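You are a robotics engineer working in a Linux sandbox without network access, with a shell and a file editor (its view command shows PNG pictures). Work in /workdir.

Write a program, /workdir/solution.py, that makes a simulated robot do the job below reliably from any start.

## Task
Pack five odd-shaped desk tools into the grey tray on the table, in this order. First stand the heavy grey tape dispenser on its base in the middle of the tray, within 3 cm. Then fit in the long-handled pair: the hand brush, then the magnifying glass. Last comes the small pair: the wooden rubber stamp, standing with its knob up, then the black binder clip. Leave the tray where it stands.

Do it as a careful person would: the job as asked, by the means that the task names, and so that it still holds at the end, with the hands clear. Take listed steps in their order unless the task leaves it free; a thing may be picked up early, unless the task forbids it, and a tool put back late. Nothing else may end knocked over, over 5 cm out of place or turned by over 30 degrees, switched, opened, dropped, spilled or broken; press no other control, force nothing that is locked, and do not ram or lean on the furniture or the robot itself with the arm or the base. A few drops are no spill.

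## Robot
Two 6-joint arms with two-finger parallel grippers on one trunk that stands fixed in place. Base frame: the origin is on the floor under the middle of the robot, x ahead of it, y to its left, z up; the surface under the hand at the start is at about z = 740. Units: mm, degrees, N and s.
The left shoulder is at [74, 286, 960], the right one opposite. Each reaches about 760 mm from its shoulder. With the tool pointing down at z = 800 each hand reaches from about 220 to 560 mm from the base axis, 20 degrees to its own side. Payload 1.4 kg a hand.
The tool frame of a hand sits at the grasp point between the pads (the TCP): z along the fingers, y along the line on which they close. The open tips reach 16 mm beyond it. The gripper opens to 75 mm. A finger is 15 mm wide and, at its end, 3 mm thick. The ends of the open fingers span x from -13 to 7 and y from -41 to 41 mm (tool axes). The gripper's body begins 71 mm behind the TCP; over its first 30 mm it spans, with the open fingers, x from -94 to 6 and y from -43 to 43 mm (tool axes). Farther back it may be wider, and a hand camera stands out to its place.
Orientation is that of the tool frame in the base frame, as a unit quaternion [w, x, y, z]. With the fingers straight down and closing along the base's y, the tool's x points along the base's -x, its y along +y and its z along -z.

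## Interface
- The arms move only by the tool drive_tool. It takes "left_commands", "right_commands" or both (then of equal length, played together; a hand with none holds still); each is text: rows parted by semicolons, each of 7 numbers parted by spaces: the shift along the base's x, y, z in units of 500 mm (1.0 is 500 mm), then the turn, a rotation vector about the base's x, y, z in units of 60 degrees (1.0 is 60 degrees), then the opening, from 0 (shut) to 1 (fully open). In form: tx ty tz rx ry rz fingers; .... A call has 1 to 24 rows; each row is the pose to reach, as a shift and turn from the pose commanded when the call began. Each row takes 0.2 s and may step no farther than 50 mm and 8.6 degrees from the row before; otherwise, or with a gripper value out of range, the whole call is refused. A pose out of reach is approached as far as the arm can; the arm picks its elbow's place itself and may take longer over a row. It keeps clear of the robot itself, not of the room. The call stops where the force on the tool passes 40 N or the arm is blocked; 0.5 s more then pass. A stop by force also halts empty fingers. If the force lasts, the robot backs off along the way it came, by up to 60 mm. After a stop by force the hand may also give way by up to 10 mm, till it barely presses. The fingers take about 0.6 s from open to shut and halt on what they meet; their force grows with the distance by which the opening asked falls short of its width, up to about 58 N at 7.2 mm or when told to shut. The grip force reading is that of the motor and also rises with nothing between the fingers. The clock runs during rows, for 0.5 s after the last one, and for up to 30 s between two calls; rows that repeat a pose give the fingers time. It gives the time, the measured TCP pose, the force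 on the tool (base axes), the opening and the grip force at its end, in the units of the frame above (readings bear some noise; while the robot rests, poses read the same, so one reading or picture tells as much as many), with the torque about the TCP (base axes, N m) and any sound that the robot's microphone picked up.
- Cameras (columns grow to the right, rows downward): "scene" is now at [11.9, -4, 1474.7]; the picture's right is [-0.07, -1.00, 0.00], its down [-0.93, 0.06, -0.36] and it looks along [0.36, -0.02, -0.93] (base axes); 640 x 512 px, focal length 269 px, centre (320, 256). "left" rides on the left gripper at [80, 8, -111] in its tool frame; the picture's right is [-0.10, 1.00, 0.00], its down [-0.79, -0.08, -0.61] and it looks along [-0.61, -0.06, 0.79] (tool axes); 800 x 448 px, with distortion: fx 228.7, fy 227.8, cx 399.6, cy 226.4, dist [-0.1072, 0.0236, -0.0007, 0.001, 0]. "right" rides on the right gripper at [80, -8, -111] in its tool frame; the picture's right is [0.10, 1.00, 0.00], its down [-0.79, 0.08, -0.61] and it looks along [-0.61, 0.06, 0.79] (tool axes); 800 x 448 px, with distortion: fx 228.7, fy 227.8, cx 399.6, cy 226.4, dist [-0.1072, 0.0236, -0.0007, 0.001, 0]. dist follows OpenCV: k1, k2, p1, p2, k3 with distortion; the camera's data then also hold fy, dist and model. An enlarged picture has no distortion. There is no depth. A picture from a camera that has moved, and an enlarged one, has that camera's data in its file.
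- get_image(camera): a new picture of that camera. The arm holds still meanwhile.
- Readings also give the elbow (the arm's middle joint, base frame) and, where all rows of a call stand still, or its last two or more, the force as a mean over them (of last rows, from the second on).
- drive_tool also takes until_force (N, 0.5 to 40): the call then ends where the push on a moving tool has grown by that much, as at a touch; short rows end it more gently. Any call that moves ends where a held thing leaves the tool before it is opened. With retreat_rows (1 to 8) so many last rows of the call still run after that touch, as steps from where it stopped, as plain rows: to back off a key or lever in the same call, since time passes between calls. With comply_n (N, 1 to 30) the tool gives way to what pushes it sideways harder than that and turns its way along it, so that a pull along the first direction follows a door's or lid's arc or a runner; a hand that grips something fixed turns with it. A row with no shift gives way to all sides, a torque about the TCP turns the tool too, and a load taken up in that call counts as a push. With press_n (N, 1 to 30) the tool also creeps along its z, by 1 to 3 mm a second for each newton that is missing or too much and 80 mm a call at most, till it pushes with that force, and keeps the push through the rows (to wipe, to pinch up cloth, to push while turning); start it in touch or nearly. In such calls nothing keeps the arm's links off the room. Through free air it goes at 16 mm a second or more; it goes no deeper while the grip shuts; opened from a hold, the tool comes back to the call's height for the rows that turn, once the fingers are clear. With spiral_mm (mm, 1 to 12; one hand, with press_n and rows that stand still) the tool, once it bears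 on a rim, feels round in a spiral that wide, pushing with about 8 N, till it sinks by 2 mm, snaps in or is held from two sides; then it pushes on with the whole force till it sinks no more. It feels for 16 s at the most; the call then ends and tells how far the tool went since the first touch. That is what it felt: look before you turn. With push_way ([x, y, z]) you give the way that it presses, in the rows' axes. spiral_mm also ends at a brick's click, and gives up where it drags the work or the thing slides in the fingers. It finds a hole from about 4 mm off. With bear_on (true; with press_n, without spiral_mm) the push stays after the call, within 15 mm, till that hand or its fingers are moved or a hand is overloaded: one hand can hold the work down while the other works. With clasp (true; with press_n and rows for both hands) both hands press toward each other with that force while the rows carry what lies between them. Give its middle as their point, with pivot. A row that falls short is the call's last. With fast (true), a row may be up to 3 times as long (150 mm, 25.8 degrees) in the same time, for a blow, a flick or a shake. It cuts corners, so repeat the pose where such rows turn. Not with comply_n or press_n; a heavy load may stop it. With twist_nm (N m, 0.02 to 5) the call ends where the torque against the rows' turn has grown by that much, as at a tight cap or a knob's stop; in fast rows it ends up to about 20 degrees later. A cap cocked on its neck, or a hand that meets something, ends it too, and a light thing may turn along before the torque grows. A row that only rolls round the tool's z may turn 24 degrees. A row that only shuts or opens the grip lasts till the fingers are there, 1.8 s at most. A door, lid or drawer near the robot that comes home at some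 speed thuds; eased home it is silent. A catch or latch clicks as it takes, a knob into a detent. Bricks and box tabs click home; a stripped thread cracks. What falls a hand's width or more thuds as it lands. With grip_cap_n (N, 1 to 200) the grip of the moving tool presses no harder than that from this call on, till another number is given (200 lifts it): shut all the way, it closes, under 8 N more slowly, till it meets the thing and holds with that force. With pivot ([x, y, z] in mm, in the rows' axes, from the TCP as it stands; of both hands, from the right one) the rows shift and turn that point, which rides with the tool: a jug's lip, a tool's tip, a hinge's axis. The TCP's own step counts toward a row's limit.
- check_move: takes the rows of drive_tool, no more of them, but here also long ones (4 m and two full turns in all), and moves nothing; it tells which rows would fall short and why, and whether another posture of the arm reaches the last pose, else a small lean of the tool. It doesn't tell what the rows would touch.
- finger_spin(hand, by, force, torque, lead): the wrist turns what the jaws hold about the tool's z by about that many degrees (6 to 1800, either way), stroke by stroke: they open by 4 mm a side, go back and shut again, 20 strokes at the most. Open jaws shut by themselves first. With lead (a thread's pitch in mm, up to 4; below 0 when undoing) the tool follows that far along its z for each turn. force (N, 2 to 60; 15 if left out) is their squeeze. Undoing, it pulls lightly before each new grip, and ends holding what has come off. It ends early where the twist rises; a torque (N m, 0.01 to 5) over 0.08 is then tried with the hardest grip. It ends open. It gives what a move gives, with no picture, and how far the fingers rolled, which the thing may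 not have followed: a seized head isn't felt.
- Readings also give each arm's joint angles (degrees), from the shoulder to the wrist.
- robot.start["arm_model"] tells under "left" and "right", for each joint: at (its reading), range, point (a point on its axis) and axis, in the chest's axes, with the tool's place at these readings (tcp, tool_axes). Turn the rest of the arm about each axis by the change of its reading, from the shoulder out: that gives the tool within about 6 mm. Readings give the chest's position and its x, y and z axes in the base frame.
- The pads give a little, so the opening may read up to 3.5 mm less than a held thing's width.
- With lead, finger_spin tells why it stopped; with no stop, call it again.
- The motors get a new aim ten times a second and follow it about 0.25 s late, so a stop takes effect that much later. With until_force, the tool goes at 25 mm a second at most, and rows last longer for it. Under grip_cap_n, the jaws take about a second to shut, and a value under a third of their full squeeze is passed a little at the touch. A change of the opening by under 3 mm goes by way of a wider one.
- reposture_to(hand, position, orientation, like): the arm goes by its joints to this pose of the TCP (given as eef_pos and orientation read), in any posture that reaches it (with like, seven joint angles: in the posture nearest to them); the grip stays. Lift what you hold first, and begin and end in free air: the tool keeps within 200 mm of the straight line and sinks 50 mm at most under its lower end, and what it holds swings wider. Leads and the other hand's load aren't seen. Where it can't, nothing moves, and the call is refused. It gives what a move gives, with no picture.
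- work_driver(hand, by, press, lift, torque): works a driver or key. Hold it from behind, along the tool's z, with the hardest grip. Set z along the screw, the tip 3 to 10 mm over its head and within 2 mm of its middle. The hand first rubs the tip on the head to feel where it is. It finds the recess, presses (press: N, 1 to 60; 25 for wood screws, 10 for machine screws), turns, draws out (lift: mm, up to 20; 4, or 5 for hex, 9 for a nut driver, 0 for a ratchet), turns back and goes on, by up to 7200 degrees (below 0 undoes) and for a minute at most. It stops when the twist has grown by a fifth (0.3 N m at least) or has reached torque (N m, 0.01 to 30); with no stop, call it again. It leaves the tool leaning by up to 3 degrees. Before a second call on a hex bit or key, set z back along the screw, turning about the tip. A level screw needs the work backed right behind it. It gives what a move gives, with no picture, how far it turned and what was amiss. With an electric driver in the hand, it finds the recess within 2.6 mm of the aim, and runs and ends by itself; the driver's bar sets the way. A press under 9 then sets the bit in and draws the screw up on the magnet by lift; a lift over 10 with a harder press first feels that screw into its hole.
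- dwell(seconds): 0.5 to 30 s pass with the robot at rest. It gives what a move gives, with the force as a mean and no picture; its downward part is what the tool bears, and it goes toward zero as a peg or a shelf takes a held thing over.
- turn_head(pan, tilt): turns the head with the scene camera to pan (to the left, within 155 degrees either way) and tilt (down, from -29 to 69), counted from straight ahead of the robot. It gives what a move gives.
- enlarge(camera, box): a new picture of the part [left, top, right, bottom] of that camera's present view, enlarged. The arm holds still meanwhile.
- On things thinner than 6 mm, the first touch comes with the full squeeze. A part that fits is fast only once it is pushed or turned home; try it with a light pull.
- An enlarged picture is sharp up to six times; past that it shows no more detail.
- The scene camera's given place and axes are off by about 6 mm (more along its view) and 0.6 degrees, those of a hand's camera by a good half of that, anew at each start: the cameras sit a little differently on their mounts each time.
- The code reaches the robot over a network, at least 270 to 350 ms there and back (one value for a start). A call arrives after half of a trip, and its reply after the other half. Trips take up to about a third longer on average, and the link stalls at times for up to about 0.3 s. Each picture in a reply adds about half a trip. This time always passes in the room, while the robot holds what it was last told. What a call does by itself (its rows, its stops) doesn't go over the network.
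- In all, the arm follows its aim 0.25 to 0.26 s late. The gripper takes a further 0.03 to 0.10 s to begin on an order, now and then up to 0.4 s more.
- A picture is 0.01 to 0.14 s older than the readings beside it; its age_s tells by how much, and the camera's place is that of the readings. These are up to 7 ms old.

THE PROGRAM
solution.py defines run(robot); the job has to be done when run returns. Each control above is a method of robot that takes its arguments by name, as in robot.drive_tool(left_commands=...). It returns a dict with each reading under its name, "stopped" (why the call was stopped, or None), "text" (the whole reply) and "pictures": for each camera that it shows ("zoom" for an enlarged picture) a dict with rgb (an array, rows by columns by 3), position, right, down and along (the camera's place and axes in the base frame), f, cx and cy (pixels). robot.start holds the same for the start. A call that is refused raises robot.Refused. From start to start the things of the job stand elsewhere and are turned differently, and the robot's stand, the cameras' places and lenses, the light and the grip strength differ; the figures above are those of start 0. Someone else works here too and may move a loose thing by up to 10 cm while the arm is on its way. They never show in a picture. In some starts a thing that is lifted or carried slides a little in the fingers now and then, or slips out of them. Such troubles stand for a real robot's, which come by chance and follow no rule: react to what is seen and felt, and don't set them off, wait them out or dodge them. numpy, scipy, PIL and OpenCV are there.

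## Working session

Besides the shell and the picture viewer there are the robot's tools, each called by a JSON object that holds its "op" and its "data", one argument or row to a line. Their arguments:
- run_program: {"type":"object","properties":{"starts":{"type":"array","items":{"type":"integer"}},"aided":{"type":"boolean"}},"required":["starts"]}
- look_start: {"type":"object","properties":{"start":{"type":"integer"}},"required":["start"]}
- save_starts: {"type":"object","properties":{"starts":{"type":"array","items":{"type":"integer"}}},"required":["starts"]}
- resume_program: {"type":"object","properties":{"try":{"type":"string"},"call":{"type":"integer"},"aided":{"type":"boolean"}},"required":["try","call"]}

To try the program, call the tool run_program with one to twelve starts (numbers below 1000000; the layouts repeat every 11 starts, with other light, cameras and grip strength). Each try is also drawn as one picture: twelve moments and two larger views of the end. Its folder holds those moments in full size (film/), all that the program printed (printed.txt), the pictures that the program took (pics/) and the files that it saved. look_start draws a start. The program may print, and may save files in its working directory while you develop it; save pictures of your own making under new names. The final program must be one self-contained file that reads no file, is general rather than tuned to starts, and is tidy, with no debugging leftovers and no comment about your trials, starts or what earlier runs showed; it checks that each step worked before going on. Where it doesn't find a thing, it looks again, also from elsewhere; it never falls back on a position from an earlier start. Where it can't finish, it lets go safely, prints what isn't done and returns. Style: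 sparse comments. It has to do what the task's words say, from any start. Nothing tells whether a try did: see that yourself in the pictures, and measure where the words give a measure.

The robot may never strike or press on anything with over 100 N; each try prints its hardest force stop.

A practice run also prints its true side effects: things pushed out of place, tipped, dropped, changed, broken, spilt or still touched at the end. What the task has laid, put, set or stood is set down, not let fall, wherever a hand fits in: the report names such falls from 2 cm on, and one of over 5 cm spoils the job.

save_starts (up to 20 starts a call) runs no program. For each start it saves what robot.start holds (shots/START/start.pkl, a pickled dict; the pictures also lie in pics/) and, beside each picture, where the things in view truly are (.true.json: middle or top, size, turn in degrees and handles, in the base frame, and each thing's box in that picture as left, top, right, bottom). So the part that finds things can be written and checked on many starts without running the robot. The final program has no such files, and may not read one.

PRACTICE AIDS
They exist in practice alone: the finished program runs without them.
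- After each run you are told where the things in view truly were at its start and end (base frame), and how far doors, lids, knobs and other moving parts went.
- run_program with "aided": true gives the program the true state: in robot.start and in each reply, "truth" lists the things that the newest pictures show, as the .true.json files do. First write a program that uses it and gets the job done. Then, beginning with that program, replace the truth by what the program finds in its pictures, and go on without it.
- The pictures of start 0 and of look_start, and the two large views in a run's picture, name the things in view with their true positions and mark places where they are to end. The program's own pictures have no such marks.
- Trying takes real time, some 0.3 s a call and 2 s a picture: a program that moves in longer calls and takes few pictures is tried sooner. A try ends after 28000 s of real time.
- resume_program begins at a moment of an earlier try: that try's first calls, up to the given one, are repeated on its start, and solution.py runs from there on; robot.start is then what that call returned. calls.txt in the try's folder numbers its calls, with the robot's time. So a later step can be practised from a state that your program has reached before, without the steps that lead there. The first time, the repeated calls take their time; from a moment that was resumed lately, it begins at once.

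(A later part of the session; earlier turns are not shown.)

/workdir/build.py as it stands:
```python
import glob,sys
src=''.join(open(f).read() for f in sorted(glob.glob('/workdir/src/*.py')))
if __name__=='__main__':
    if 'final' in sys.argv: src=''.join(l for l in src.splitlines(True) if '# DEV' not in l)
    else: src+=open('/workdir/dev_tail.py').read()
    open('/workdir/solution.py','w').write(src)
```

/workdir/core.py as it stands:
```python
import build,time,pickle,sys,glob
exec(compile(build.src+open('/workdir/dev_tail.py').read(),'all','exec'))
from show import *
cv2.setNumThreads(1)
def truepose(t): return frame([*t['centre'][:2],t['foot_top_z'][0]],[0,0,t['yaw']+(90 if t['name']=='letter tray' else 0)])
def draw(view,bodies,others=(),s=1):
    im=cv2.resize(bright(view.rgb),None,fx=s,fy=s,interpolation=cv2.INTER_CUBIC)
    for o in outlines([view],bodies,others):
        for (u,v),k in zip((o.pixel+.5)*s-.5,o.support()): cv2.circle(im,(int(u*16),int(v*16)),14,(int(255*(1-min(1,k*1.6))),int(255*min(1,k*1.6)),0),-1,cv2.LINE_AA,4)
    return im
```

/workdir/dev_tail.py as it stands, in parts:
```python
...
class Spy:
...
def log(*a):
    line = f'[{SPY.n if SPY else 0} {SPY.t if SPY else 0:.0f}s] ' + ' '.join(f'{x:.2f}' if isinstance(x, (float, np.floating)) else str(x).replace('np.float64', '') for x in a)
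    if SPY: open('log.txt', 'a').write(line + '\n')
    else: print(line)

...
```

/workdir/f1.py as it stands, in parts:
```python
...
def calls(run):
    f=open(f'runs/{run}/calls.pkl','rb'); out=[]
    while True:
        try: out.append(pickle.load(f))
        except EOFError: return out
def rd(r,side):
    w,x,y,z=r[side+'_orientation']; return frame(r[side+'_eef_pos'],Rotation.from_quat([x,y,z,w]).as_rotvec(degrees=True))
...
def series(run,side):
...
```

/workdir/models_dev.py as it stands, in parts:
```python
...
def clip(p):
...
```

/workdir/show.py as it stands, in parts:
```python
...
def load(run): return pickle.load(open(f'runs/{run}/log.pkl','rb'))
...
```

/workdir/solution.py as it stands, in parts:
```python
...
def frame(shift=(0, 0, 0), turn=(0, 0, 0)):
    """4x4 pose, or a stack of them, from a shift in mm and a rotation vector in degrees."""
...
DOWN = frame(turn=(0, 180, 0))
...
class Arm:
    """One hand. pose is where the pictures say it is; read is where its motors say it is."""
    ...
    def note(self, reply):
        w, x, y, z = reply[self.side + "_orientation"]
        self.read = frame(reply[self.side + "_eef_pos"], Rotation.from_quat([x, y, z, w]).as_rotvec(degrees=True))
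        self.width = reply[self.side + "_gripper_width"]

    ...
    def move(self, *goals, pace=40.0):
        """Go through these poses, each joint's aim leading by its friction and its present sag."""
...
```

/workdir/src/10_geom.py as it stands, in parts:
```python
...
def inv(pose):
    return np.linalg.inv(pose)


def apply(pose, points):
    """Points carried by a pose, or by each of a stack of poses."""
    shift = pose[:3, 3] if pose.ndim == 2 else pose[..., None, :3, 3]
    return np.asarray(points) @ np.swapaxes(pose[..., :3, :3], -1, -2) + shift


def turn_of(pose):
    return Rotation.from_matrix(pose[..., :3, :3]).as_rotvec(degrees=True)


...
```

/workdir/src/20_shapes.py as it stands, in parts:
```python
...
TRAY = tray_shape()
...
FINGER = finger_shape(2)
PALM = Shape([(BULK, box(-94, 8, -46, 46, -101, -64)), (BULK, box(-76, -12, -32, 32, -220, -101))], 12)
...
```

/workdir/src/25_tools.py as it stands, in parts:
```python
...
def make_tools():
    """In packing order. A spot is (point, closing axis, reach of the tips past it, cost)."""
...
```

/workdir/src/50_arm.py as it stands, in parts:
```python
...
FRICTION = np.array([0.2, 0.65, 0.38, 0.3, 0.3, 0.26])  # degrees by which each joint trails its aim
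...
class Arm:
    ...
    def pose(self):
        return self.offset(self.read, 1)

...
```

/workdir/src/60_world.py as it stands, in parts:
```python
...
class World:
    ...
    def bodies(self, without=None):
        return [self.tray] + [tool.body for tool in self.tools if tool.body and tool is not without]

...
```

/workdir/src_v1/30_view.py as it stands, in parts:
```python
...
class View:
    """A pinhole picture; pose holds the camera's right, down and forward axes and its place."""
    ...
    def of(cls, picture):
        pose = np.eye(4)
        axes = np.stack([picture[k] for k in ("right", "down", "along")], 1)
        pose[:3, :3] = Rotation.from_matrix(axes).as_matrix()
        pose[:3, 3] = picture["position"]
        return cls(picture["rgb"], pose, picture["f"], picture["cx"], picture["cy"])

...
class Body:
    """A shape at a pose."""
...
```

View /workdir/v/a.png

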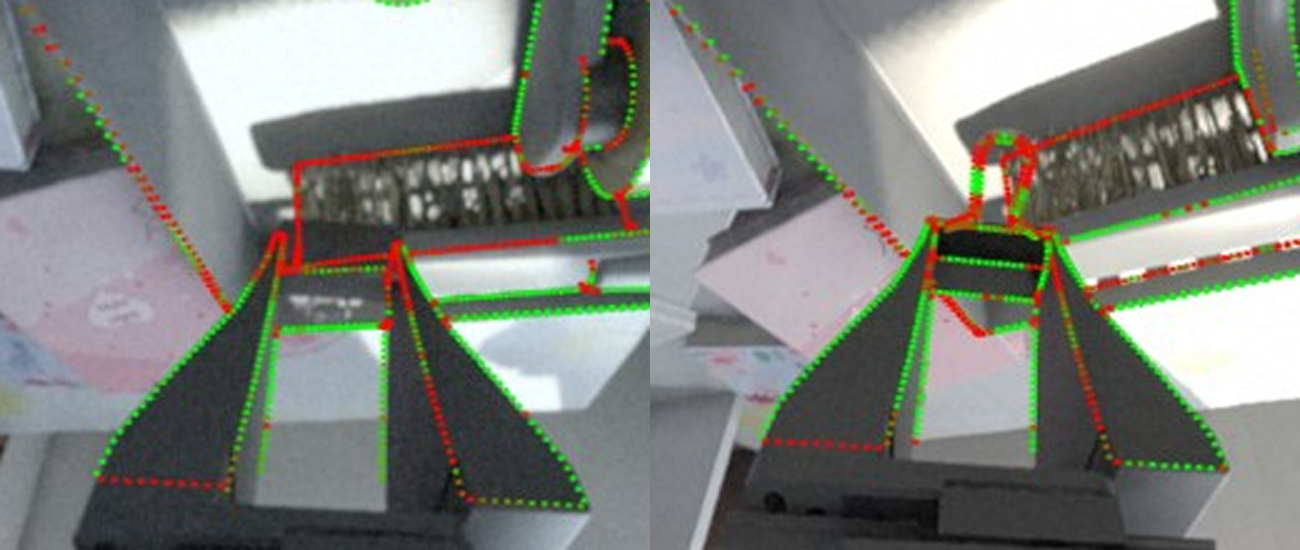

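```bash
cd /workdir; export OMP_NUM_THREADS=1 OPENBLAS_NUM_THREADS=1; sed -n '/^\[204 /,/^\[213 .*trouble/p' runs/014_start44/log.txt | grep -E " move | end " | cut -c1-150 | head -12; cat > top.py <<'E'
from core import *
def top(bodies,hand=(),size=520,centre=None,s=1.2):
    im=np.full((size,size,3),255,np.uint8); c=bodies[0].pose[:3,3] if centre is None else centre
    for b,isb in [(b,1) for b in bodies]+[(b,0) for b in hand]:
        P=apply(b.pose,b.shape.cloud[::1 if isb else 5]); P=P[np.argsort(P[:,2])]
        u=(size/2-(P[:,1]-c[1])*s).astype(int); v=(size/2-(P[:,0]-c[0])*s).astype(int); k=(u>0)&(u<size-1)&(v>0)&(v<size-1)
        col=cv2.applyColorMap(np.clip((P[:,2]-740)*2,0,255).astype(np.uint8)[:,None],cv2.COLORMAP_TURBO)[:,0]
        if isb:
            for du in (0,1):
                for dv in (0,1): im[v[k]+dv,u[k]+du]=col[k]
        else: k&=P[:,2]<740+110; im[v[k],u[k]]=0
    return im
if __name__=='__main__':
    S={len(s.corners):s for s in [TRAY,FINGER,PALM]+[t.shape for t in make_tools()]}
    d=pickle.load(open(sys.argv[1],'rb')); B=[Body(S[k],p) for k,p in d['poses']]
    i=[k for k,b in enumerate(B) if b.shape is FINGER][0]
    a=cv2.imread(sys.argv[1][:-3]+'jpg'); t=top(B[:i],B[i:],448,s=1.1); cv2.imwrite('v/a.png',np.hstack([a,t]))
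E
python top.py runs/014_start44/o209.pkl
```

```text
[204 325s] end 27 (c1.2 p[529.3 -18.9 763.6] yaw61 lean18 roll-1 open49 tilt0) [108.  -3.   4.] 150.61
[205 328s] move r [529.3 -18.9 847.6] left [-1.4 -1.   1.9] [ 0.  -0.2  0. ] sag [-0.1  0.  -0.1 -0.2 -0.3 -0.4]
[206 329s] move r [529.3 -18.9 815.6] left [-0.6 -0.   1.1] [ 0.   0.1 -0.1] sag [-0.1 -0.2  0.  -0.2 -0.3 -0.2]
[207 330s] move r [529.3 -18.9 791.6] left [-0.2  0.3 -3.1] [0.  0.3 0.3] sag [-0.1  0.4 -0.4 -0.1 -0.6 -0.5]
[208 331s] move r [529.3 -18.9 791.6] left [ 0.6 -0.   1.8] [ 0.  -0.1 -0.4] sag [-0.1  0.3 -0.7  0.2 -0.4 -0.1]
[210 334s] move r [529.3 -18.9 777.9] left [-2.2 -0.6 -1.2] [0.  0.2 0.4] sag [-0.   0.3 -0.3 -0.  -0.6 -0.5]
[211 335s] move r [529.3 -18.9 777.9] left [0.3 0.5 3.7] [ 0.  -0.2 -0.3] sag [ 0.  -0.2 -0.3  0.2 -0.4 -0.2]
[212 336s] move r [529.3 -18.9 777.9] left [4.6 1.3 2. ] [ 0.6 -0.6  0.1] sag [-0.2  0.1 -1.3  0.1 -0.6 -0.4]
[213 337s] move r [529.3 -18.9 772.9] left [-5.9 -2.7 -8.6] [-1.1  1.  -0.3] sag [ 0.   0.5 -0.3  0.  -0.1 -0.1]
```

View /workdir/v/a.png

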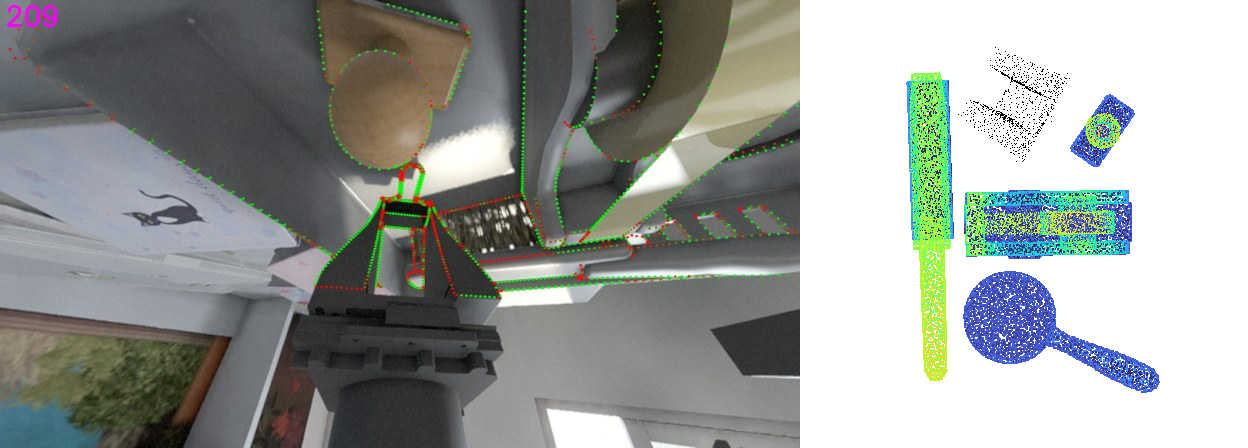

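```bash
cd /workdir; export OMP_NUM_THREADS=1 OPENBLAS_NUM_THREADS=1; cat > f4.py <<'E'
from f1 import *
np.set_printoptions(precision=2,suppress=True,floatmode='fixed',sign=' ')
R,ch=series(sys.argv[1],sys.argv[2]); lo,hi=map(int,sys.argv[3:5])
for a,b in zip(R,R[1:]):
    if lo<=b[0]<=hi: print(b[0],'daim',(b[2]-a[2])[:5],'dq',(b[3]-a[3])[:5],'e',(b[2]-b[3])[:5])
E
python f4.py 014_start44 right 205 213; echo;  python f4.py 014_start45 left 171 181; python f4.py 014_start45 left 186 199
```

```text
205 daim [ 0.56  0.75  1.78 -1.91  2.34] dq [ 0.50  1.25  0.49 -1.11  1.55] e [ 0.11  0.67  0.27 -0.55  0.02]
206 daim [ 0.01 -2.11  8.43 -7.83  0.10] dq [-0.01 -0.61  8.29 -7.91  0.10] e [ 0.13 -0.83  0.41 -0.47  0.02]
207 daim [ 0.02  2.31  3.30 -4.29 -0.00] dq [ 0.06  0.45  3.69 -4.39  0.30] e [ 0.09  1.03  0.01 -0.37 -0.28]
208 daim [-0.04  0.56 -1.15  0.70 -0.90] dq [-0.02  0.60 -0.08 -0.15 -0.45] e [ 0.08  0.99 -1.06  0.48 -0.74]
210 daim [-0.52  1.66 -0.58 -1.66 -0.47] dq [-0.21  1.75 -0.94 -0.87 -0.32] e [-0.23  0.90 -0.70 -0.31 -0.89]
211 daim [ 0.00 -1.70  1.80 -0.40 -0.28] dq [-0.06  0.02  1.04 -0.57 -0.47] e [-0.17 -0.82  0.05 -0.13 -0.70]
212 daim [ 0.46 -0.42 -0.01  0.77  0.79] dq [ 0.26 -0.73  0.99  0.28  0.44] e [ 0.04 -0.51 -0.94  0.37 -0.34]
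213 daim [-0.59  1.99 -1.34 -1.50 -0.85] dq [-0.40  0.29 -1.60 -0.85 -0.78] e [-0.16  1.19 -0.68 -0.28 -0.42]

171 daim [ 36.77  14.54   9.49 -47.25 -19.61] dq [ 36.56  14.27  10.30 -47.25 -19.15] e [ 0.01  0.80 -1.59  0.65 -0.78]
173 daim [ -2.55  11.77   2.36 -12.67  -0.89] dq [ -2.23  12.00   0.96 -12.49  -0.81] e [-0.31  0.57 -0.19  0.47 -0.87]
174 daim [ 0.49 -1.71  0.62  0.68 -0.08] dq [ 0.16 -0.22  0.91  0.06 -0.18] e [ 0.02 -0.92 -0.48  1.09 -0.77]
175 daim [-0.47 -0.19 -1.04  0.02  0.70] dq [-0.28 -0.64 -0.00 -0.05  0.27] e [-0.18 -0.47 -1.52  1.15 -0.34]
177 daim [-0.25  2.59 -0.40 -1.50 -1.32] dq [-0.24  1.39 -0.85 -1.19 -0.75] e [-0.20  0.72 -1.08  0.84 -0.90]
178 daim [ 0.02 -1.60  1.22  1.13  0.67] dq [ 0.05 -0.20  0.49  0.91  0.23] e [-0.22 -0.68 -0.35  1.06 -0.47]
179 daim [-0.03  4.68  1.05 -5.54 -0.77] dq [-0.15  3.56  1.02 -5.26 -0.54] e [-0.10  0.43 -0.32  0.77 -0.70]
180 daim [ 0.53  1.84  0.44 -2.12  0.97] dq [ 0.39  1.74  0.37 -1.84  0.48] e [ 0.04  0.53 -0.25  0.50 -0.21]
181 daim [-0.66  0.10  0.07 -0.27 -0.71] dq [-0.37  0.08 -0.09  0.05 -0.22] e [-0.25  0.55 -0.09  0.17 -0.70]
186 daim [ 44.18  39.82 -65.37  22.95   1.61] dq [ 44.09  38.58 -65.25  23.22   1.92] e [ 0.02  0.72 -2.05  0.82 -1.02]
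188 daim [ 0.44  1.19 -0.29 -1.63  1.20] dq [ 0.30  1.01 -0.53 -0.99  0.65] e [ 0.16  0.90 -1.82  0.18 -0.47]
189 daim [ 0.26  0.11  0.91  0.04 -0.05] dq [ 0.42  0.32  0.34  0.04  0.07] e [ 0.00  0.69 -1.25  0.19 -0.59]
190 daim [-0.56 -1.50 -0.95  0.01 -0.72] dq [-0.25 -0.02 -0.16  0.15 -0.08] e [-0.31 -0.78 -2.04  0.05 -1.24]
191 daim [ 0.49  2.32  5.76 -6.37 -0.05] dq [ 0.32  1.15  4.08 -5.92 -0.17] e [-0.14  0.38 -0.37 -0.40 -1.11]
192 daim [-0.63 -1.43  0.91 -0.45  0.72] dq [-0.29 -0.03  1.02 -0.45  0.42] e [-0.48 -1.02 -0.47 -0.40 -0.81]
193 daim [ 0.46  2.73  2.49 -4.13 -0.90] dq [-0.00  0.66  3.90 -5.21 -0.59] e [-0.01  1.06 -1.88  0.67 -1.12]
195 daim [-1.51  1.01  2.18 -4.13 -2.53] dq [-1.24  1.67  0.77 -3.01 -2.27] e [-0.28  0.40 -0.47 -0.44 -1.38]
196 daim [ 0.69 -1.93  1.30 -0.88 -0.26] dq [ 0.38 -0.46  1.98 -1.28 -0.30] e [ 0.03 -1.07 -1.15 -0.03 -1.35]
197 daim [-0.50 -0.17 -1.44  1.01  0.03] dq [-0.33 -0.25 -1.25  0.79 -0.22] e [-0.14 -0.99 -1.34  0.19 -1.10]
198 daim [ 0.63  1.83  1.63 -1.74  0.85] dq [ 0.41  0.24  1.02 -1.37  0.38] e [ 0.08  0.59 -0.72 -0.18 -0.62]
199 daim [-0.58  0.66  0.07 -0.36 -0.73] dq [-0.26  0.44  0.51 -0.46 -0.21] e [-0.23  0.81 -1.16 -0.08 -1.14]
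```

```bash
cd /workdir; export OMP_NUM_THREADS=1 OPENBLAS_NUM_THREADS=1; cat > f5.py <<'E'
from f1 import *
import json
np.set_printoptions(precision=2,suppress=True,floatmode='fixed',sign=' ')
D=[]
for run in sys.argv[1:]:
    C=calls(run); zs=sorted(glob.glob(f'runs/{run}/pics/*_zoom.json')); k=0; last=None
    def cam(f):
        d=json.load(open(f)); d['rgb']=np.zeros((4,4,3)); return View.of(d).pose
    mount={s:inv(rd(C[0][3],s))@cam(f'runs/{run}/pics/000_{s}.json') for s in('left','right')}
    for (n0,nm0,kw0,r0),(n,name,kw,r) in zip(C,C[1:]):
        if name=='enlarge':
            s=kw['camera']
            if s!='scene' and s+'_commands' in kw0: D.append((cam(zs[k])@inv(mount[s]))[:3,3]-rd(r0,s)[:3,3])
            k+=1
D=np.array(D); n=np.linalg.norm(D,axis=1); print(len(D),np.percentile(n,[10,50,75,90,97,100]),D.mean(0),D.std(0))
E
python f5.py 014_start44 014_start45 014_start46 014_start48 014_start49 014_start54
cat > f6.py <<'E'
from f1 import *
np.set_printoptions(precision=2,suppress=True,floatmode='fixed',sign=' ')
import matplotlib; matplotlib.use('Agg'); import matplotlib.pyplot as plt
E
python f6.py; python - <<'E'
import pickle
f=open('/workdir/runs/014_start44/calls.pkl','rb')
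for i in range(213):
    c=pickle.load(f)
    if i>=210: print(c[0],c[2],{k:v for k,v in c[3].items() if 'right' in k and ('joint' in k or 'pos' in k or 'ft' in k)},c[3].get('t'))
E
```

```text
177 [ 0.33  1.48  2.33  2.82  3.10  5.38] [-0.26  0.04  0.04] [ 1.20  1.24  0.49]
210 {'right_commands': '0.01292 -0.00187 -0.02260 0.00905 -0.00833 0.00745 0.00000'} {'right_eef_pos': [522.0, -25.9, 778.9], 'right_ft_force': [1.8, 1.4, 0.0], 'right_joint angles': [30.5, 65.6, 0.0, 49.0, 49.3, 82.6, -26.2], "right joints allow a turn about the tool's z of": [150.0, -90.0]} 333.5
211 {'right_commands': '-0.00387 -0.00091 0.01378 0.00536 -0.00374 0.00704 0.00000'} {'right_eef_pos': [519.5, -27.0, 774.0], 'right_ft_force': [7.2, 4.6, -1.9], 'right_joint angles': [30.4, 65.5, 0.0, 50.3, 48.5, 82.2, -26.8], "right joints allow a turn about the tool's z of": [150.0, -90.0]} 334.6
212 {'right_commands': '-0.00656 0.00218 0.00670 -0.01143 0.00237 -0.00968 0.00000'} {'right_eef_pos': [515.2, -27.8, 775.7], 'right_ft_force': [0.2, 0.5, -2.7], 'right_joint angles': [30.6, 64.8, 0.0, 51.1, 48.9, 82.5, -26.4], "right joints allow a turn about the tool's z of": [150.0, -90.0]} 335.6Traceback (most recent call last):
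  File "/workdir/f6.py", line 3, in <module>
    import matplotlib; matplotlib.use('Agg'); import matplotlib.pyplot as plt
    ^^^^^^^^^^^^^^^^^
ModuleNotFoundError: No module named 'matplotlib'
```

```bash
cd /workdir; export OMP_NUM_THREADS=1 OPENBLAS_NUM_THREADS=1; cat > f6.py <<'E'
from f1 import *
import re
np.set_printoptions(precision=2,suppress=True,floatmode='fixed',sign=' ')
S=[]
for n in (44,45,46,48,49,54):
    run=f'014_start{n}'; L=open(f'runs/{run}/log.txt').read()
    bad=set()
    for m in re.finditer(r'\[(\d+) \d+s\] (down|trouble|grip|sprang)',L):
        k=int(m[1]); bad|=set(range(k-(4 if m[2]=='down' else 1),k+2))
    if n==45: bad|=set(range(104,165))|set(range(236,245))
    for side in('left','right'):
        R,ch=series(run,side); S.append((n,side,[(r[0],r[2],r[3],r[0] in bad) for r in R]))
pickle.dump((S,ch),open('fr.pkl','wb'))
E
python f6.py; cat > f7.py <<'E'
from core import *
np.set_printoptions(precision=2,suppress=True,floatmode='fixed',sign=' ')
S,ch=pickle.load(open('fr.pkl','rb'))
X=[]
for n,side,R in S:
    for a,b,c in zip(R,R[1:],R[2:]):
        if a[3] or b[3] or c[3]: continue
        dq=c[2]-b[2]
        if np.abs(dq).max()<13 and np.abs(c[1]-b[1]).max()>.05: X.append((a[1]-a[2],b[1]-b[2],c[1]-c[2],b[2]-a[2],dq,c[1]-b[1],c[2]))
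X=np.array(X); print(X.shape)
e2,e1,e,dq1,dq,da,q=X.transpose(1,0,2)
for j in range(5):
    print('joint',j+1,'e by dq bins')
    for lo,hi in ((-20,-3),(-3,-1),(-1,-.4),(-.4,-.1),(-.1,.1),(.1,.4),(.4,1),(1,3),(3,20)):
        k=(dq[:,j]>lo)&(dq[:,j]<=hi); print(f'{k.sum()}:{e[k,j].mean():.2f}±{e[k,j].std():.2f}' if k.sum()>2 else '-',end='  ')
    print()
    T=lambda x,s:np.tanh(x/s)
    A=np.c_[np.ones(len(e)),T(dq[:,j],.15),T(dq[:,j],2),e1[:,j],T(dq1[:,j],.15),T(dq1[:,j],2),e2[:,j],T(dq[:,1],.5),T(dq[:,2],.5),T(dq[:,3],.5)]
    k=np.abs(dq[:,j])>.15; w=np.linalg.lstsq(A[k],e[k,j],rcond=1e-6)[0]; print('   ',w,'res',(A[k]@w-e[k,j]).std().round(2),'present',(e1[:,j]+FRICTION[j]*(np.sign(dq)-np.sign(dq1))[:,j]-e[:,j])[k].std().round(2))
E
python f7.py
```

```text
(427, 7, 6)
joint 1 e by dq bins
-  12:-0.22±0.11  31:-0.24±0.13  115:-0.18±0.12  97:-0.00±0.19  129:0.10±0.14  30:0.14±0.16  12:0.24±0.15  -  
    [-0.01  0.13  0.06  0.54 -0.09  0.00 -0.09 -0.01 -0.02 -0.01] res 0.11 present 0.19
joint 2 e by dq bins
-  8:-1.80±1.40  24:-0.90±0.94  47:-1.22±1.08  33:-0.28±1.00  59:0.17±1.08  63:0.32±0.80  127:0.16±1.09  64:0.52±0.70  
    [ 0.01  0.93  0.15  0.78 -0.57  0.01  0.16 -0.45 -0.03  0.01] res 0.46 present 0.49
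joint 3 e by dq bins
20:-1.41±1.59  30:-0.76±0.68  31:-1.10±0.75  26:-0.82±0.90  30:-0.29±0.70  47:-0.20±1.16  63:-0.03±0.67  114:-0.25±0.83  66:-0.40±0.97  
    [-0.16  0.69  0.35  0.57 -0.20 -0.03  0.20  0.11 -0.67 -0.07] res 0.45 present 0.57
joint 4 e by dq bins
141:0.23±1.44  96:0.17±1.06  52:0.37±1.52  26:0.34±1.72  21:0.30±1.61  12:0.75±0.85  33:0.60±0.98  29:0.86±1.65  17:0.59±0.79  
    [ 0.07  0.59  0.45  0.68 -0.20  0.09  0.25 -0.07  0.04 -0.70] res 0.41 present 0.49
joint 5 e by dq bins
-  20:-0.20±0.55  57:-0.16±0.57  94:-0.41±1.17  82:-0.69±1.80  98:0.15±1.06  52:0.39±0.63  16:0.51±0.60  6:1.22±0.73  
    [ 0.07  0.14  0.35  0.86 -0.18 -0.03  0.02 -0.04  0.02  0.06] res 0.31 present 0.38
```

```bash
cd /workdir; export OMP_NUM_THREADS=1 OPENBLAS_NUM_THREADS=1; python - <<'E'
s=open('f5.py').read()
s=s.replace("D.append((cam(zs[k])@inv(mount[s]))[:3,3]-rd(r0,s)[:3,3])","D.append((inv(rd(r0,s))@cam(zs[k])@inv(mount[s]))[:3,3]); E.setdefault((run,s),[]).append(D[-1])").replace("D=[]","D=[]; E={}")
s+="\nfor k,v in E.items(): print(k,np.mean(v,0),np.std(v,0))\n"
open('f5.py','w').write(s)
E
python f5.py 014_start44 014_start45 014_start46; cat runs/014_start44/pics/000_right.json; echo; cat $(ls runs/014_start44/pics/*_zoom.json | sed -n 12p)
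```

```text
93 [ 0.36  1.42  2.30  2.69  3.06  3.27] [ 0.32 -0.40 -0.17] [ 1.15  1.08  0.42]
('014_start44', 'right') [ 1.25  0.58 -0.10] [ 0.98  0.83  0.49]
('014_start44', 'left') [ 0.47 -1.25 -0.17] [ 0.67  1.01  0.25]
('014_start45', 'right') [ 0.73 -0.98 -0.34] [ 1.03  1.33  0.28]
('014_start45', 'left') [-0.79 -0.22 -0.41] [ 1.21  0.50  0.44]
('014_start46', 'right') [ 0.45 -0.39 -0.03] [ 0.59  0.74  0.28]
('014_start46', 'left') [-0.31 -0.38  0.20] [ 0.53  0.65  0.37]
{"position": [147.1, -512.9, 1072.0], "right": [-0.097, 0.9952, -0.0108], "down": [0.7898, 0.0836, 0.6076], "along": [0.6056, 0.0504, -0.7942], "f": 228.7, "cx": 399.6, "cy": 226.4, "fy": 227.8, "dist": [-0.1072, 0.0236, -0.0007, 0.001, 0], "model": "radial", "age_s": 0.05}
{"position": [439.3, -482.2, 973.4], "right": [-0.9978, -0.0531, 0.0382], "down": [-0.0218, 0.82, 0.5719], "along": [-0.0617, 0.5699, -0.8194], "f": 206.6, "cx": 401.3, "cy": 226.0, "age_s": 0.051}
```

```bash
cd /workdir; export OMP_NUM_THREADS=1 OPENBLAS_NUM_THREADS=1; cat > exp1.txt <<'E'

def run(robot):
    robot = Spy(robot)
    arm = Arm(robot, "right")
    def watch(tag, goal):
        out = [arm.read[:3, 3] - goal[:3, 3]]; qs = [arm.aim - arm.angles]
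        for _ in range(4):
            arm.note(robot.dwell(seconds=0.5)); out.append(arm.read[:3, 3] - goal[:3, 3]); qs.append(arm.aim - arm.angles)
        log('W', tag, *out, '|', *(np.array2string(q[1:4], precision=2) for q in (qs[0], qs[1], qs[-1])))
    p = np.array([470., -60, 1000])
    arm.move(frame(p) @ DOWN); watch('far', frame(p) @ DOWN)
    for d in ((0,0,-20),(0,0,-25),(0,0,-12),(3,0,0),(-3,0,0),(0,0,3),(0,0,-4),(0,0,-4),(0,0,-4),(0,0,60),(0,0,-25),(0,3,-12),(-3,0,-12),(3,-3,-12)):
        p = p + d; g = frame(p) @ DOWN; arm.move(g, pace=15); watch(str(d).replace(' ', ''), g)
E
python - <<'E'
import build
open('solution.py','w').write(build.src+open('dev_tail.py').read()+open('exp1.txt').read())
E
```

```text
(no output)
```

{"op": "run_program", "data": {
  "starts": [44],
  "aided": true
}}

```text
start 44: the program ran to its end; ended at 115 s after 75 calls; force stops 0; side effects: none; picture: runs/015_start44/film.png
truly, at the start (base frame, mm): tape dispenser middle [431.0, -403.0, 776.0], turned -90.0 degrees; letter tray top [410.0, -33.0, 744.0], turned -90.0 degrees; hand brush middle [388.0, 145.0, 779.0], turned 0.0 degrees; magnifying glass middle [466.0, 290.0, 749.0], turned 71.0 degrees; rubber stamp middle [338.0, -398.0, 779.0], turned -66.0 degrees; binder clip middle [327.0, -212.0, 748.0], turned 108.0 degrees; letter tray middle [410.0, -33.0, 772.0], turned -90.0 degrees; pink notebook cover middle [654.0, 87.0, 785.0], turned to -0.0 degrees (shut 0.0, open 185.0); pink notebook middle [654.0, 89.0, 771.0], turned 4.0 degrees
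truly, at the end (base frame, mm): tape dispenser middle [431.0, -403.0, 776.0], turned -90.0 degrees; letter tray top [410.0, -33.0, 744.0], turned -90.0 degrees; hand brush middle [388.0, 145.0, 779.0], turned 0.0 degrees; magnifying glass middle [466.0, 290.0, 749.0], turned 71.0 degrees; rubber stamp middle [338.0, -398.0, 779.0], turned -66.0 degrees; binder clip middle [327.0, -212.0, 748.0], turned 108.0 degrees; letter tray middle [410.0, -33.0, 772.0], turned -90.0 degrees; left box latch middle [684.0, -163.0, 876.0], turned to 120.0 degrees (shut 0.0, open 120.0); lilac notebook cover middle [700.0, -101.0, 778.0], turned to -0.0 degrees (shut 0.0, open 185.0); pink notebook cover middle [654.0, 87.0, 785.0], turned to -0.0 degrees (shut 0.0, open 185.0); pink notebook middle [654.0, 89.0, 771.0], turned 4.0 degrees; lilac notebook middle [702.0, -100.0, 764.0], turned -111.0 degrees; four-sticker case lid middle [797.0, -68.0, 752.0], turned to -0.0 degrees (shut 0.0, open 175.0); four-sticker case middle [796.0, -69.0, 745.0], turned -61.0 degrees; storage box middle [684.0, -348.0, 822.0], turned -90.0 degrees; flowered notebook cover middle [780.0, 175.0, 767.0], turned to -0.0 degrees (shut 0.0, open 185.0)
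truly, parts that move: pink notebook cover turns from 0 (shut) to 185 (open) degrees: -0 at the start, -0 to -0 on the way, -0 at the end; left box latch turns from 0 (shut) to 120 (open) degrees: 120 at the start, 120 to 120 on the way, 120 at the end; lilac notebook cover turns from 0 (shut) to 185 (open) degrees: -0 at the start, -0 to -0 on the way, -0 at the end; four-sticker case lid turns from 0 (shut) to 175 (open) degrees: -0 at the start, -0 to -0 on the way, -0 at the end; flowered notebook cover turns from 0 (shut) to 185 (open) degrees: -0 at the start, -0 to -0 on the way, -0 at the end
```

```bash
cd /workdir; grep " W " runs/015_start44/log.txt | cut -d' ' -f4- | sed 's/  */ /g'
```

```text
far [ -2.6 1.4 -135.6] [ -2.8 1.4 -135.9] [ -2.9 1.5 -136. ] [ -2.9 1.5 -136.1] [ -3. 1.5 -136.1] | [ 1.68 -1.83 1.06] [ 1.89 -2.32 1.33] [ 1.66 -1.94 1.07]
(0,0,-20) [ -1.1 -3.7 -121.4] [ -1.3 -3.8 -121.6] [ -1.2 -3.8 -121.6] [ -1.2 -3.9 -121.5] [ -1.2 -3.9 -121.5] | [-0.01 -1.56 0.93] [-0.16 -1.33 0.75] [-0.22 -1.19 0.67]
(0,0,-25) [ -4.6 -2. -103.3] [ -3.9 -1.2 -102.3] [ -3.9 -1.2 -102.2] [ -3.9 -1.1 -102.2] [ -3.8 -1.1 -102.1] | [-1.69 2. -1.64] [-1.74 2. -1.7 ] [-1.84 2. -1.83]
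(0,0,-12) [ -2.2 -2.3 -86.7] [ -2.1 -2.2 -86.6] [ -2.1 -2.3 -86.6] [ -2. -2.3 -86.5] [ -2. -2.3 -86.5] | [-0.55 0.39 -0.21] [-0.73 0.76 -0.4 ] [-0.8 0.92 -0.49]
(3,0,0) [ -7.8 -5.1 -98.9] [ -7.9 -5.2 -98.9] [ -7.9 -5.3 -98.9] [ -7.9 -5.3 -98.9] [ -7.9 -5.3 -98.8] | [-1.21 1.45 -0.97] [-1.68 2. -1.55] [-1.65 2. -1.55]
(-3,0,0) [ -4.6 -0.4 -87.3] [ -4.5 -0.3 -87.2] [ -4.5 -0.2 -87.1] [ -4.5 -0.1 -87.1] [ -4.5 -0.1 -87.1] | [ 0.11 -0.74 0.24] [ 0.37 -1.21 0.56] [ 0.26 -0.97 0.42]
(0,0,3) [ -5.3 -4.6 -104.1] [ -4.9 -4.5 -103.2] [ -4.8 -4.5 -103.2] [ -4.8 -4.6 -103.2] [ -4.7 -4.6 -103.1] | [-0.75 1.04 -0.65] [-0.64 1.04 -0.61] [-0.77 1.32 -0.76]
(0,0,-4) [ -5. -0.3 -90.5] [ -5.5 -0.6 -93.2] [ -5.5 -0.6 -93.2] [ -5.5 -0.6 -93.2] [ -5.6 -0.5 -93.2] | [-1. 2. -1.33] [-1.31 2. -1.27] [-1.28 2. -1.25]
(0,0,-4) [ -2.1 -2.7 -85.8] [ -4.3 -3.7 -90.3] [ -4.3 -3.7 -90.3] [ -4.3 -3.7 -90.2] [ -4.3 -3.7 -90.2] | [-1.32 2. -1.13] [-0.57 -0.4 0.14] [-0.59 -0.35 0.1 ]
(0,0,-4) [ -3.8 -0.9 -83. ] [ -4.1 -0.8 -83.2] [ -4.2 -0.8 -83.3] [ -4.2 -0.8 -83.3] [ -4.2 -0.8 -83.3] | [-0.9 2. -1.32] [-1.19 2. -1.68] [-1.13 2. -1.6 ]
(0,0,60) [ -0.9 -0.7 -129.6] [ -0.8 -0.7 -129.5] [ -0.8 -0.7 -129.5] [ -0.8 -0.7 -129.5] [ -0.8 -0.8 -129.5] | [ 0.08 -0.14 0.11] [-0.04 0.12 -0.03] [0.02 0.01 0.02]
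(0,0,-25) [ -0.2 -0.1 -95.9] [ -0.2 0. -95.8] [ -0.2 0. -95.7] [ -0.2 0. -95.7] [ -0.2 0.1 -95.6] | [-0.69 -0.31 0.09] [-0.53 -0.62 0.29] [-0.62 -0.39 0.15]
(0,3,-12) [ -6.7 -2.7 -103.5] [ -5.8 -2.9 -102.6] [ -5.8 -2.8 -102.5] [ -5.8 -2.8 -102.4] [ -5.7 -2.8 -102.4] | [-0.15 -1.59 0.49] [ 0.09 -1.81 0.73] [ 0.31 -2.19 0.98]
(-3,0,-12) [ -6.7 -4.1 -108.3] [ -6.8 -4.1 -108.3] [ -6.8 -4. -108.3] [ -6.8 -4. -108.2] [ -6.8 -4. -108.1] | [-0.41 -1.25 0.56] [-0.32 -1.43 0.65] [-0.39 -1.24 0.53]
(3,-3,-12) [ -4.1 -2.5 -82.2] [ -4. -2.5 -82.2] [ -3.9 -2.5 -82.2] [ -3.9 -2.6 -82.2] [ -3.9 -2.6 -82.2] | [-0.51 2. -1.27] [-0.57 2. -1.32] [-0.6 2. -1.34]
```

```bash
cd /workdir; export OMP_NUM_THREADS=1 OPENBLAS_NUM_THREADS=1; sed -i 's/\[470., -60, 1000\]/[430., -40, 865]/' exp1.txt
python - <<'E'
import build
open('solution.py','w').write(build.src+open('dev_tail.py').read()+open('exp1.txt').read())
E
```

```text
(no output)
```

{"op": "run_program", "data": {
  "starts": [44]
}}

```text
start 44: the program ran to its end; ended at 98 s after 75 calls; force stops 0; side effects: none; picture: runs/016_start44/film.png
truly, at the start (base frame, mm): tape dispenser middle [431.0, -403.0, 776.0], turned -90.0 degrees; letter tray top [410.0, -33.0, 744.0], turned -90.0 degrees; hand brush middle [388.0, 145.0, 779.0], turned 0.0 degrees; magnifying glass middle [466.0, 290.0, 749.0], turned 71.0 degrees; rubber stamp middle [338.0, -398.0, 779.0], turned -66.0 degrees; binder clip middle [327.0, -212.0, 748.0], turned 108.0 degrees; letter tray middle [410.0, -33.0, 772.0], turned -90.0 degrees; pink notebook cover middle [654.0, 87.0, 785.0], turned to -0.0 degrees (shut 0.0, open 185.0); pink notebook middle [654.0, 89.0, 771.0], turned 4.0 degrees
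truly, at the end (base frame, mm): tape dispenser middle [431.0, -403.0, 776.0], turned -90.0 degrees; letter tray top [410.0, -33.0, 744.0], turned -90.0 degrees; hand brush middle [388.0, 145.0, 779.0], turned 0.0 degrees; magnifying glass middle [466.0, 290.0, 749.0], turned 71.0 degrees; rubber stamp middle [338.0, -398.0, 779.0], turned -66.0 degrees; binder clip middle [327.0, -212.0, 748.0], turned 108.0 degrees; letter tray middle [410.0, -33.0, 772.0], turned -90.0 degrees; pink notebook cover middle [654.0, 87.0, 785.0], turned to -0.0 degrees (shut 0.0, open 185.0); pink notebook middle [654.0, 89.0, 771.0], turned 4.0 degrees; lilac notebook cover middle [700.0, -101.0, 778.0], turned to -0.0 degrees (shut 0.0, open 185.0); lilac notebook middle [702.0, -100.0, 764.0], turned -111.0 degrees; left box latch middle [684.0, -163.0, 876.0], turned to 120.0 degrees (shut 0.0, open 120.0); four-sticker case lid middle [797.0, -68.0, 752.0], turned to -0.0 degrees (shut 0.0, open 175.0); four-sticker case middle [796.0, -69.0, 745.0], turned -61.0 degrees; storage box middle [684.0, -348.0, 822.0], turned -90.0 degrees; flowered notebook cover middle [780.0, 175.0, 767.0], turned to -0.0 degrees (shut 0.0, open 185.0)
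truly, parts that move: pink notebook cover turns from 0 (shut) to 185 (open) degrees: -0 at the start, -0 to -0 on the way, -0 at the end; left box latch turns from 0 (shut) to 120 (open) degrees: 120 at the start, 120 to 120 on the way, 120 at the end; lilac notebook cover turns from 0 (shut) to 185 (open) degrees: -0 at the start, -0 to -0 on the way, -0 at the end; four-sticker case lid turns from 0 (shut) to 175 (open) degrees: -0 at the start, -0 to -0 on the way, -0 at the end; flowered notebook cover turns from 0 (shut) to 185 (open) degrees: -0 at the start, -0 to -0 on the way, -0 at the end
```

```bash
cd /workdir; grep " W " runs/016_start44/log.txt | cut -d' ' -f4- | sed 's/  */ /g'
```

```text
far [-3.5 -1.3 0.7] [-2.6 -0.3 1.1] [-2.6 -0.2 1.1] [-2.5 -0.2 1.1] [-2.5 -0.2 1.1] | [ 1.64 -2.17 0.85] [ 1.42 -1.65 0.71] [ 1.37 -1.56 0.67]
(0,0,-20) [ 2.7 0.2 -0.2] [ 2.7 -0.2 -0.6] [ 2.6 -0.2 -0.7] [ 2.5 0. -0.6] [ 2.4 0. -0.7] | [ 0.72 0.46 -0.39] [ 0.77 0.28 -0.25] [ 0.73 0.33 -0.33]
(0,0,-25) [ 1.2 -0.5 0.8] [ 1.1 -0.5 0.8] [ 1. -0.5 0.7] [ 1. -0.5 0.6] [ 0.9 -0.6 0.6] | [ 0.42 1.1 -0.91] [ 0.45 1.05 -0.88] [ 0.37 1.12 -0.98]
(0,0,-12) [-1.9 0.1 -2.7] [-2. 0.3 -2.7] [-2. 0.3 -2.7] [-2.1 0.3 -2.8] [-2.1 0.3 -2.8] | [ 0.25 0.67 -0.69] [ 0.29 0.6 -0.64] [ 0.31 0.55 -0.6 ]
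(3,0,0) [-1. -0.1 1.3] [-0.7 -0.4 1.2] [-0.6 -0.4 1.2] [-0.5 -0.4 1.3] [-0.4 -0.5 1.2] | [ 1.03 -1.27 0.62] [ 1. -1.23 0.61] [ 1.07 -1.34 0.75]
(-3,0,0) [0.3 0.5 0. ] [ 0.1 0.3 -0.3] [ 0. 0.3 -0.3] [-0.1 0.3 -0.4] [-0.1 0.3 -0.5] | [ 0.92 -0.29 0.57] [ 0.86 -0.25 0.51] [ 0.9 -0.37 0.59]
(0,0,3) [2. 0.1 3.4] [2.2 0. 3.5] [2.3 0.1 3.6] [2.3 0.1 3.6] [2.4 0.1 3.7] | [-0.88 0.54 -0.71] [-0.78 0.39 -0.56] [-0.76 0.39 -0.53]
(0,0,-4) [1.1 1. 0.2] [ 0.4 0.8 -0.4] [ 0.4 0.8 -0.4] [ 0.3 0.8 -0.4] [ 0.3 0.8 -0.4] | [-0.8 1.34 -0.98] [-0.83 1.25 -1.01] [-0.82 1.23 -1. ]
(0,0,-4) [ 0. -0.5 -2.2] [-0.1 -0.6 -2.3] [-0.1 -0.7 -2.4] [-0.2 -0.7 -2.5] [-0.2 -0.8 -2.6] | [ 0.65 0.38 -0.14] [ 0.61 0.43 -0.22] [ 0.52 0.52 -0.31]
(0,0,-4) [-0.1 0.9 0.5] [-0.1 1. 0.6] [0. 1.1 0.6] [0. 1.1 0.6] [0. 1.2 0.6] | [ 0.36 0.17 -0.63] [ 0.43 0.07 -0.53] [ 0.38 0.18 -0.58]
(0,0,60) [-1. -1.6 -1.5] [-0.8 -1.7 -1.6] [-0.8 -1.6 -1.5] [-0.7 -1.6 -1.4] [-0.7 -1.6 -1.3] | [-1.07 0.05 -0.18] [-1.03 -0.06 -0.06] [-0.92 -0.16 0.04]
(0,0,-25) [0.2 1.7 2. ] [0.1 1.7 2. ] [-0.4 1.5 1.1] [-0.5 1.5 1. ] [-0.6 1.4 0.9] | [ 1.12 -0.24 0.26] [ 1.15 -0.29 0.29] [ 0.99 -0.29 0.18]
(0,3,-12) [ 1.6 -0.5 -1.1] [ 1.7 -0.2 -1.4] [ 1.6 -0.2 -1.4] [ 1.6 -0.2 -1.5] [ 1.6 -0.2 -1.5] | [ 0.77 -0.85 0.34] [ 0.68 -0.74 0.32] [ 0.7 -0.8 0.36]
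(-3,0,-12) [-1.8 -0.2 0.4] [-1.9 -0.3 0.5] [-1.9 -0.2 0.5] [-1.9 -0.2 0.5] [-1.9 -0.2 0.6] | [-0.93 0.55 -0.54] [-0.88 0.48 -0.52] [-0.91 0.55 -0.57]
(3,-3,-12) [1.1 0.2 2. ] [1. 0.1 2. ] [1. 0. 1.9] [ 1. -0.1 1.8] [ 0.9 -0.2 1.7] | [ 1.15 -0.31 0.24] [ 1.19 -0.39 0.28] [ 1.04 -0.19 0.07]
```

```bash
cd /workdir; export OMP_NUM_THREADS=1 OPENBLAS_NUM_THREADS=1; python - <<'E'
from f1 import *
import json
np.set_printoptions(precision=2,suppress=True,floatmode='fixed',sign=' ')
run='014_start44'; C=calls(run); zs=sorted(glob.glob(f'runs/{run}/pics/*_zoom.json')); k=0
def cam(f):
    d=json.load(open(f)); d['rgb']=np.zeros((4,4,3)); return View.of(d).pose
m=inv(rd(C[0][3],'right'))@cam(f'runs/{run}/pics/000_right.json'); print(m[:3,3],turn_of(m)); c=0
for (n0,nm0,kw0,r0),(n,name,kw,r) in zip(C,C[1:]):
    if name=='enlarge':
        if kw['camera']=='right' and 'right_commands' in kw0 and c<14:
            M=inv(rd(r0,'right'))@cam(zs[k]); c+=1; print(n,M[:3,3],turn_of(M@inv(m)),r0['right_orientation'])
        k+=1
E
```

```text
[  79.73   -9.37 -111.19] [-30.50 -27.72  81.00]
17 [  81.89   -8.24 -111.15] [-0.10  0.04  0.07] [-0.03, -0.691, 0.722, -0.006]
20 [  82.33   -8.69 -111.26] [-0.14 -0.04  0.06] [-0.032, -0.695, 0.719, -0.016]
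30 [  82.12   -8.89 -110.99] [-0.10 -0.04  0.06] [0.005, -0.691, 0.722, -0.035]
35 [  82.11   -8.58 -111.43] [-0.11  0.08  0.04] [-0.045, -0.694, 0.717, -0.052]
47 [  81.70   -8.36 -111.36] [-0.02  0.02  0.03] [-0.015, -0.693, 0.72, -0.019]
158 [  79.57   -9.15 -111.02] [-0.07 -0.00 -0.04] [0.073, 0.054, 0.996, -0.017]
161 [  79.40   -9.06 -110.89] [ 0.04  0.01  0.04] [0.069, 0.068, 0.995, -0.019]
170 [  80.21   -9.22 -111.17] [-0.08  0.02 -0.04] [0.076, -0.237, 0.969, 0.002]
174 [  80.06   -9.84 -110.86] [-0.06  0.17 -0.02] [0.069, -0.236, 0.969, 0.002]
185 [  80.28   -9.47 -111.08] [ 0.01 -0.06 -0.05] [0.042, -0.192, 0.98, -0.017]
191 [  80.05   -9.43 -110.88] [-0.10 -0.02 -0.06] [0.166, -0.133, 0.977, 0.01]
193 [  80.34   -9.81 -111.02] [-0.08  0.00 -0.08] [0.172, -0.121, 0.977, 0.015]
204 [  81.12   -9.12 -111.36] [-0.06 -0.07 -0.03] [0.141, -0.468, 0.869, 0.08]
209 [  81.21   -9.22 -111.42] [-0.16  0.08  0.10] [0.137, -0.474, 0.867, 0.067]
```

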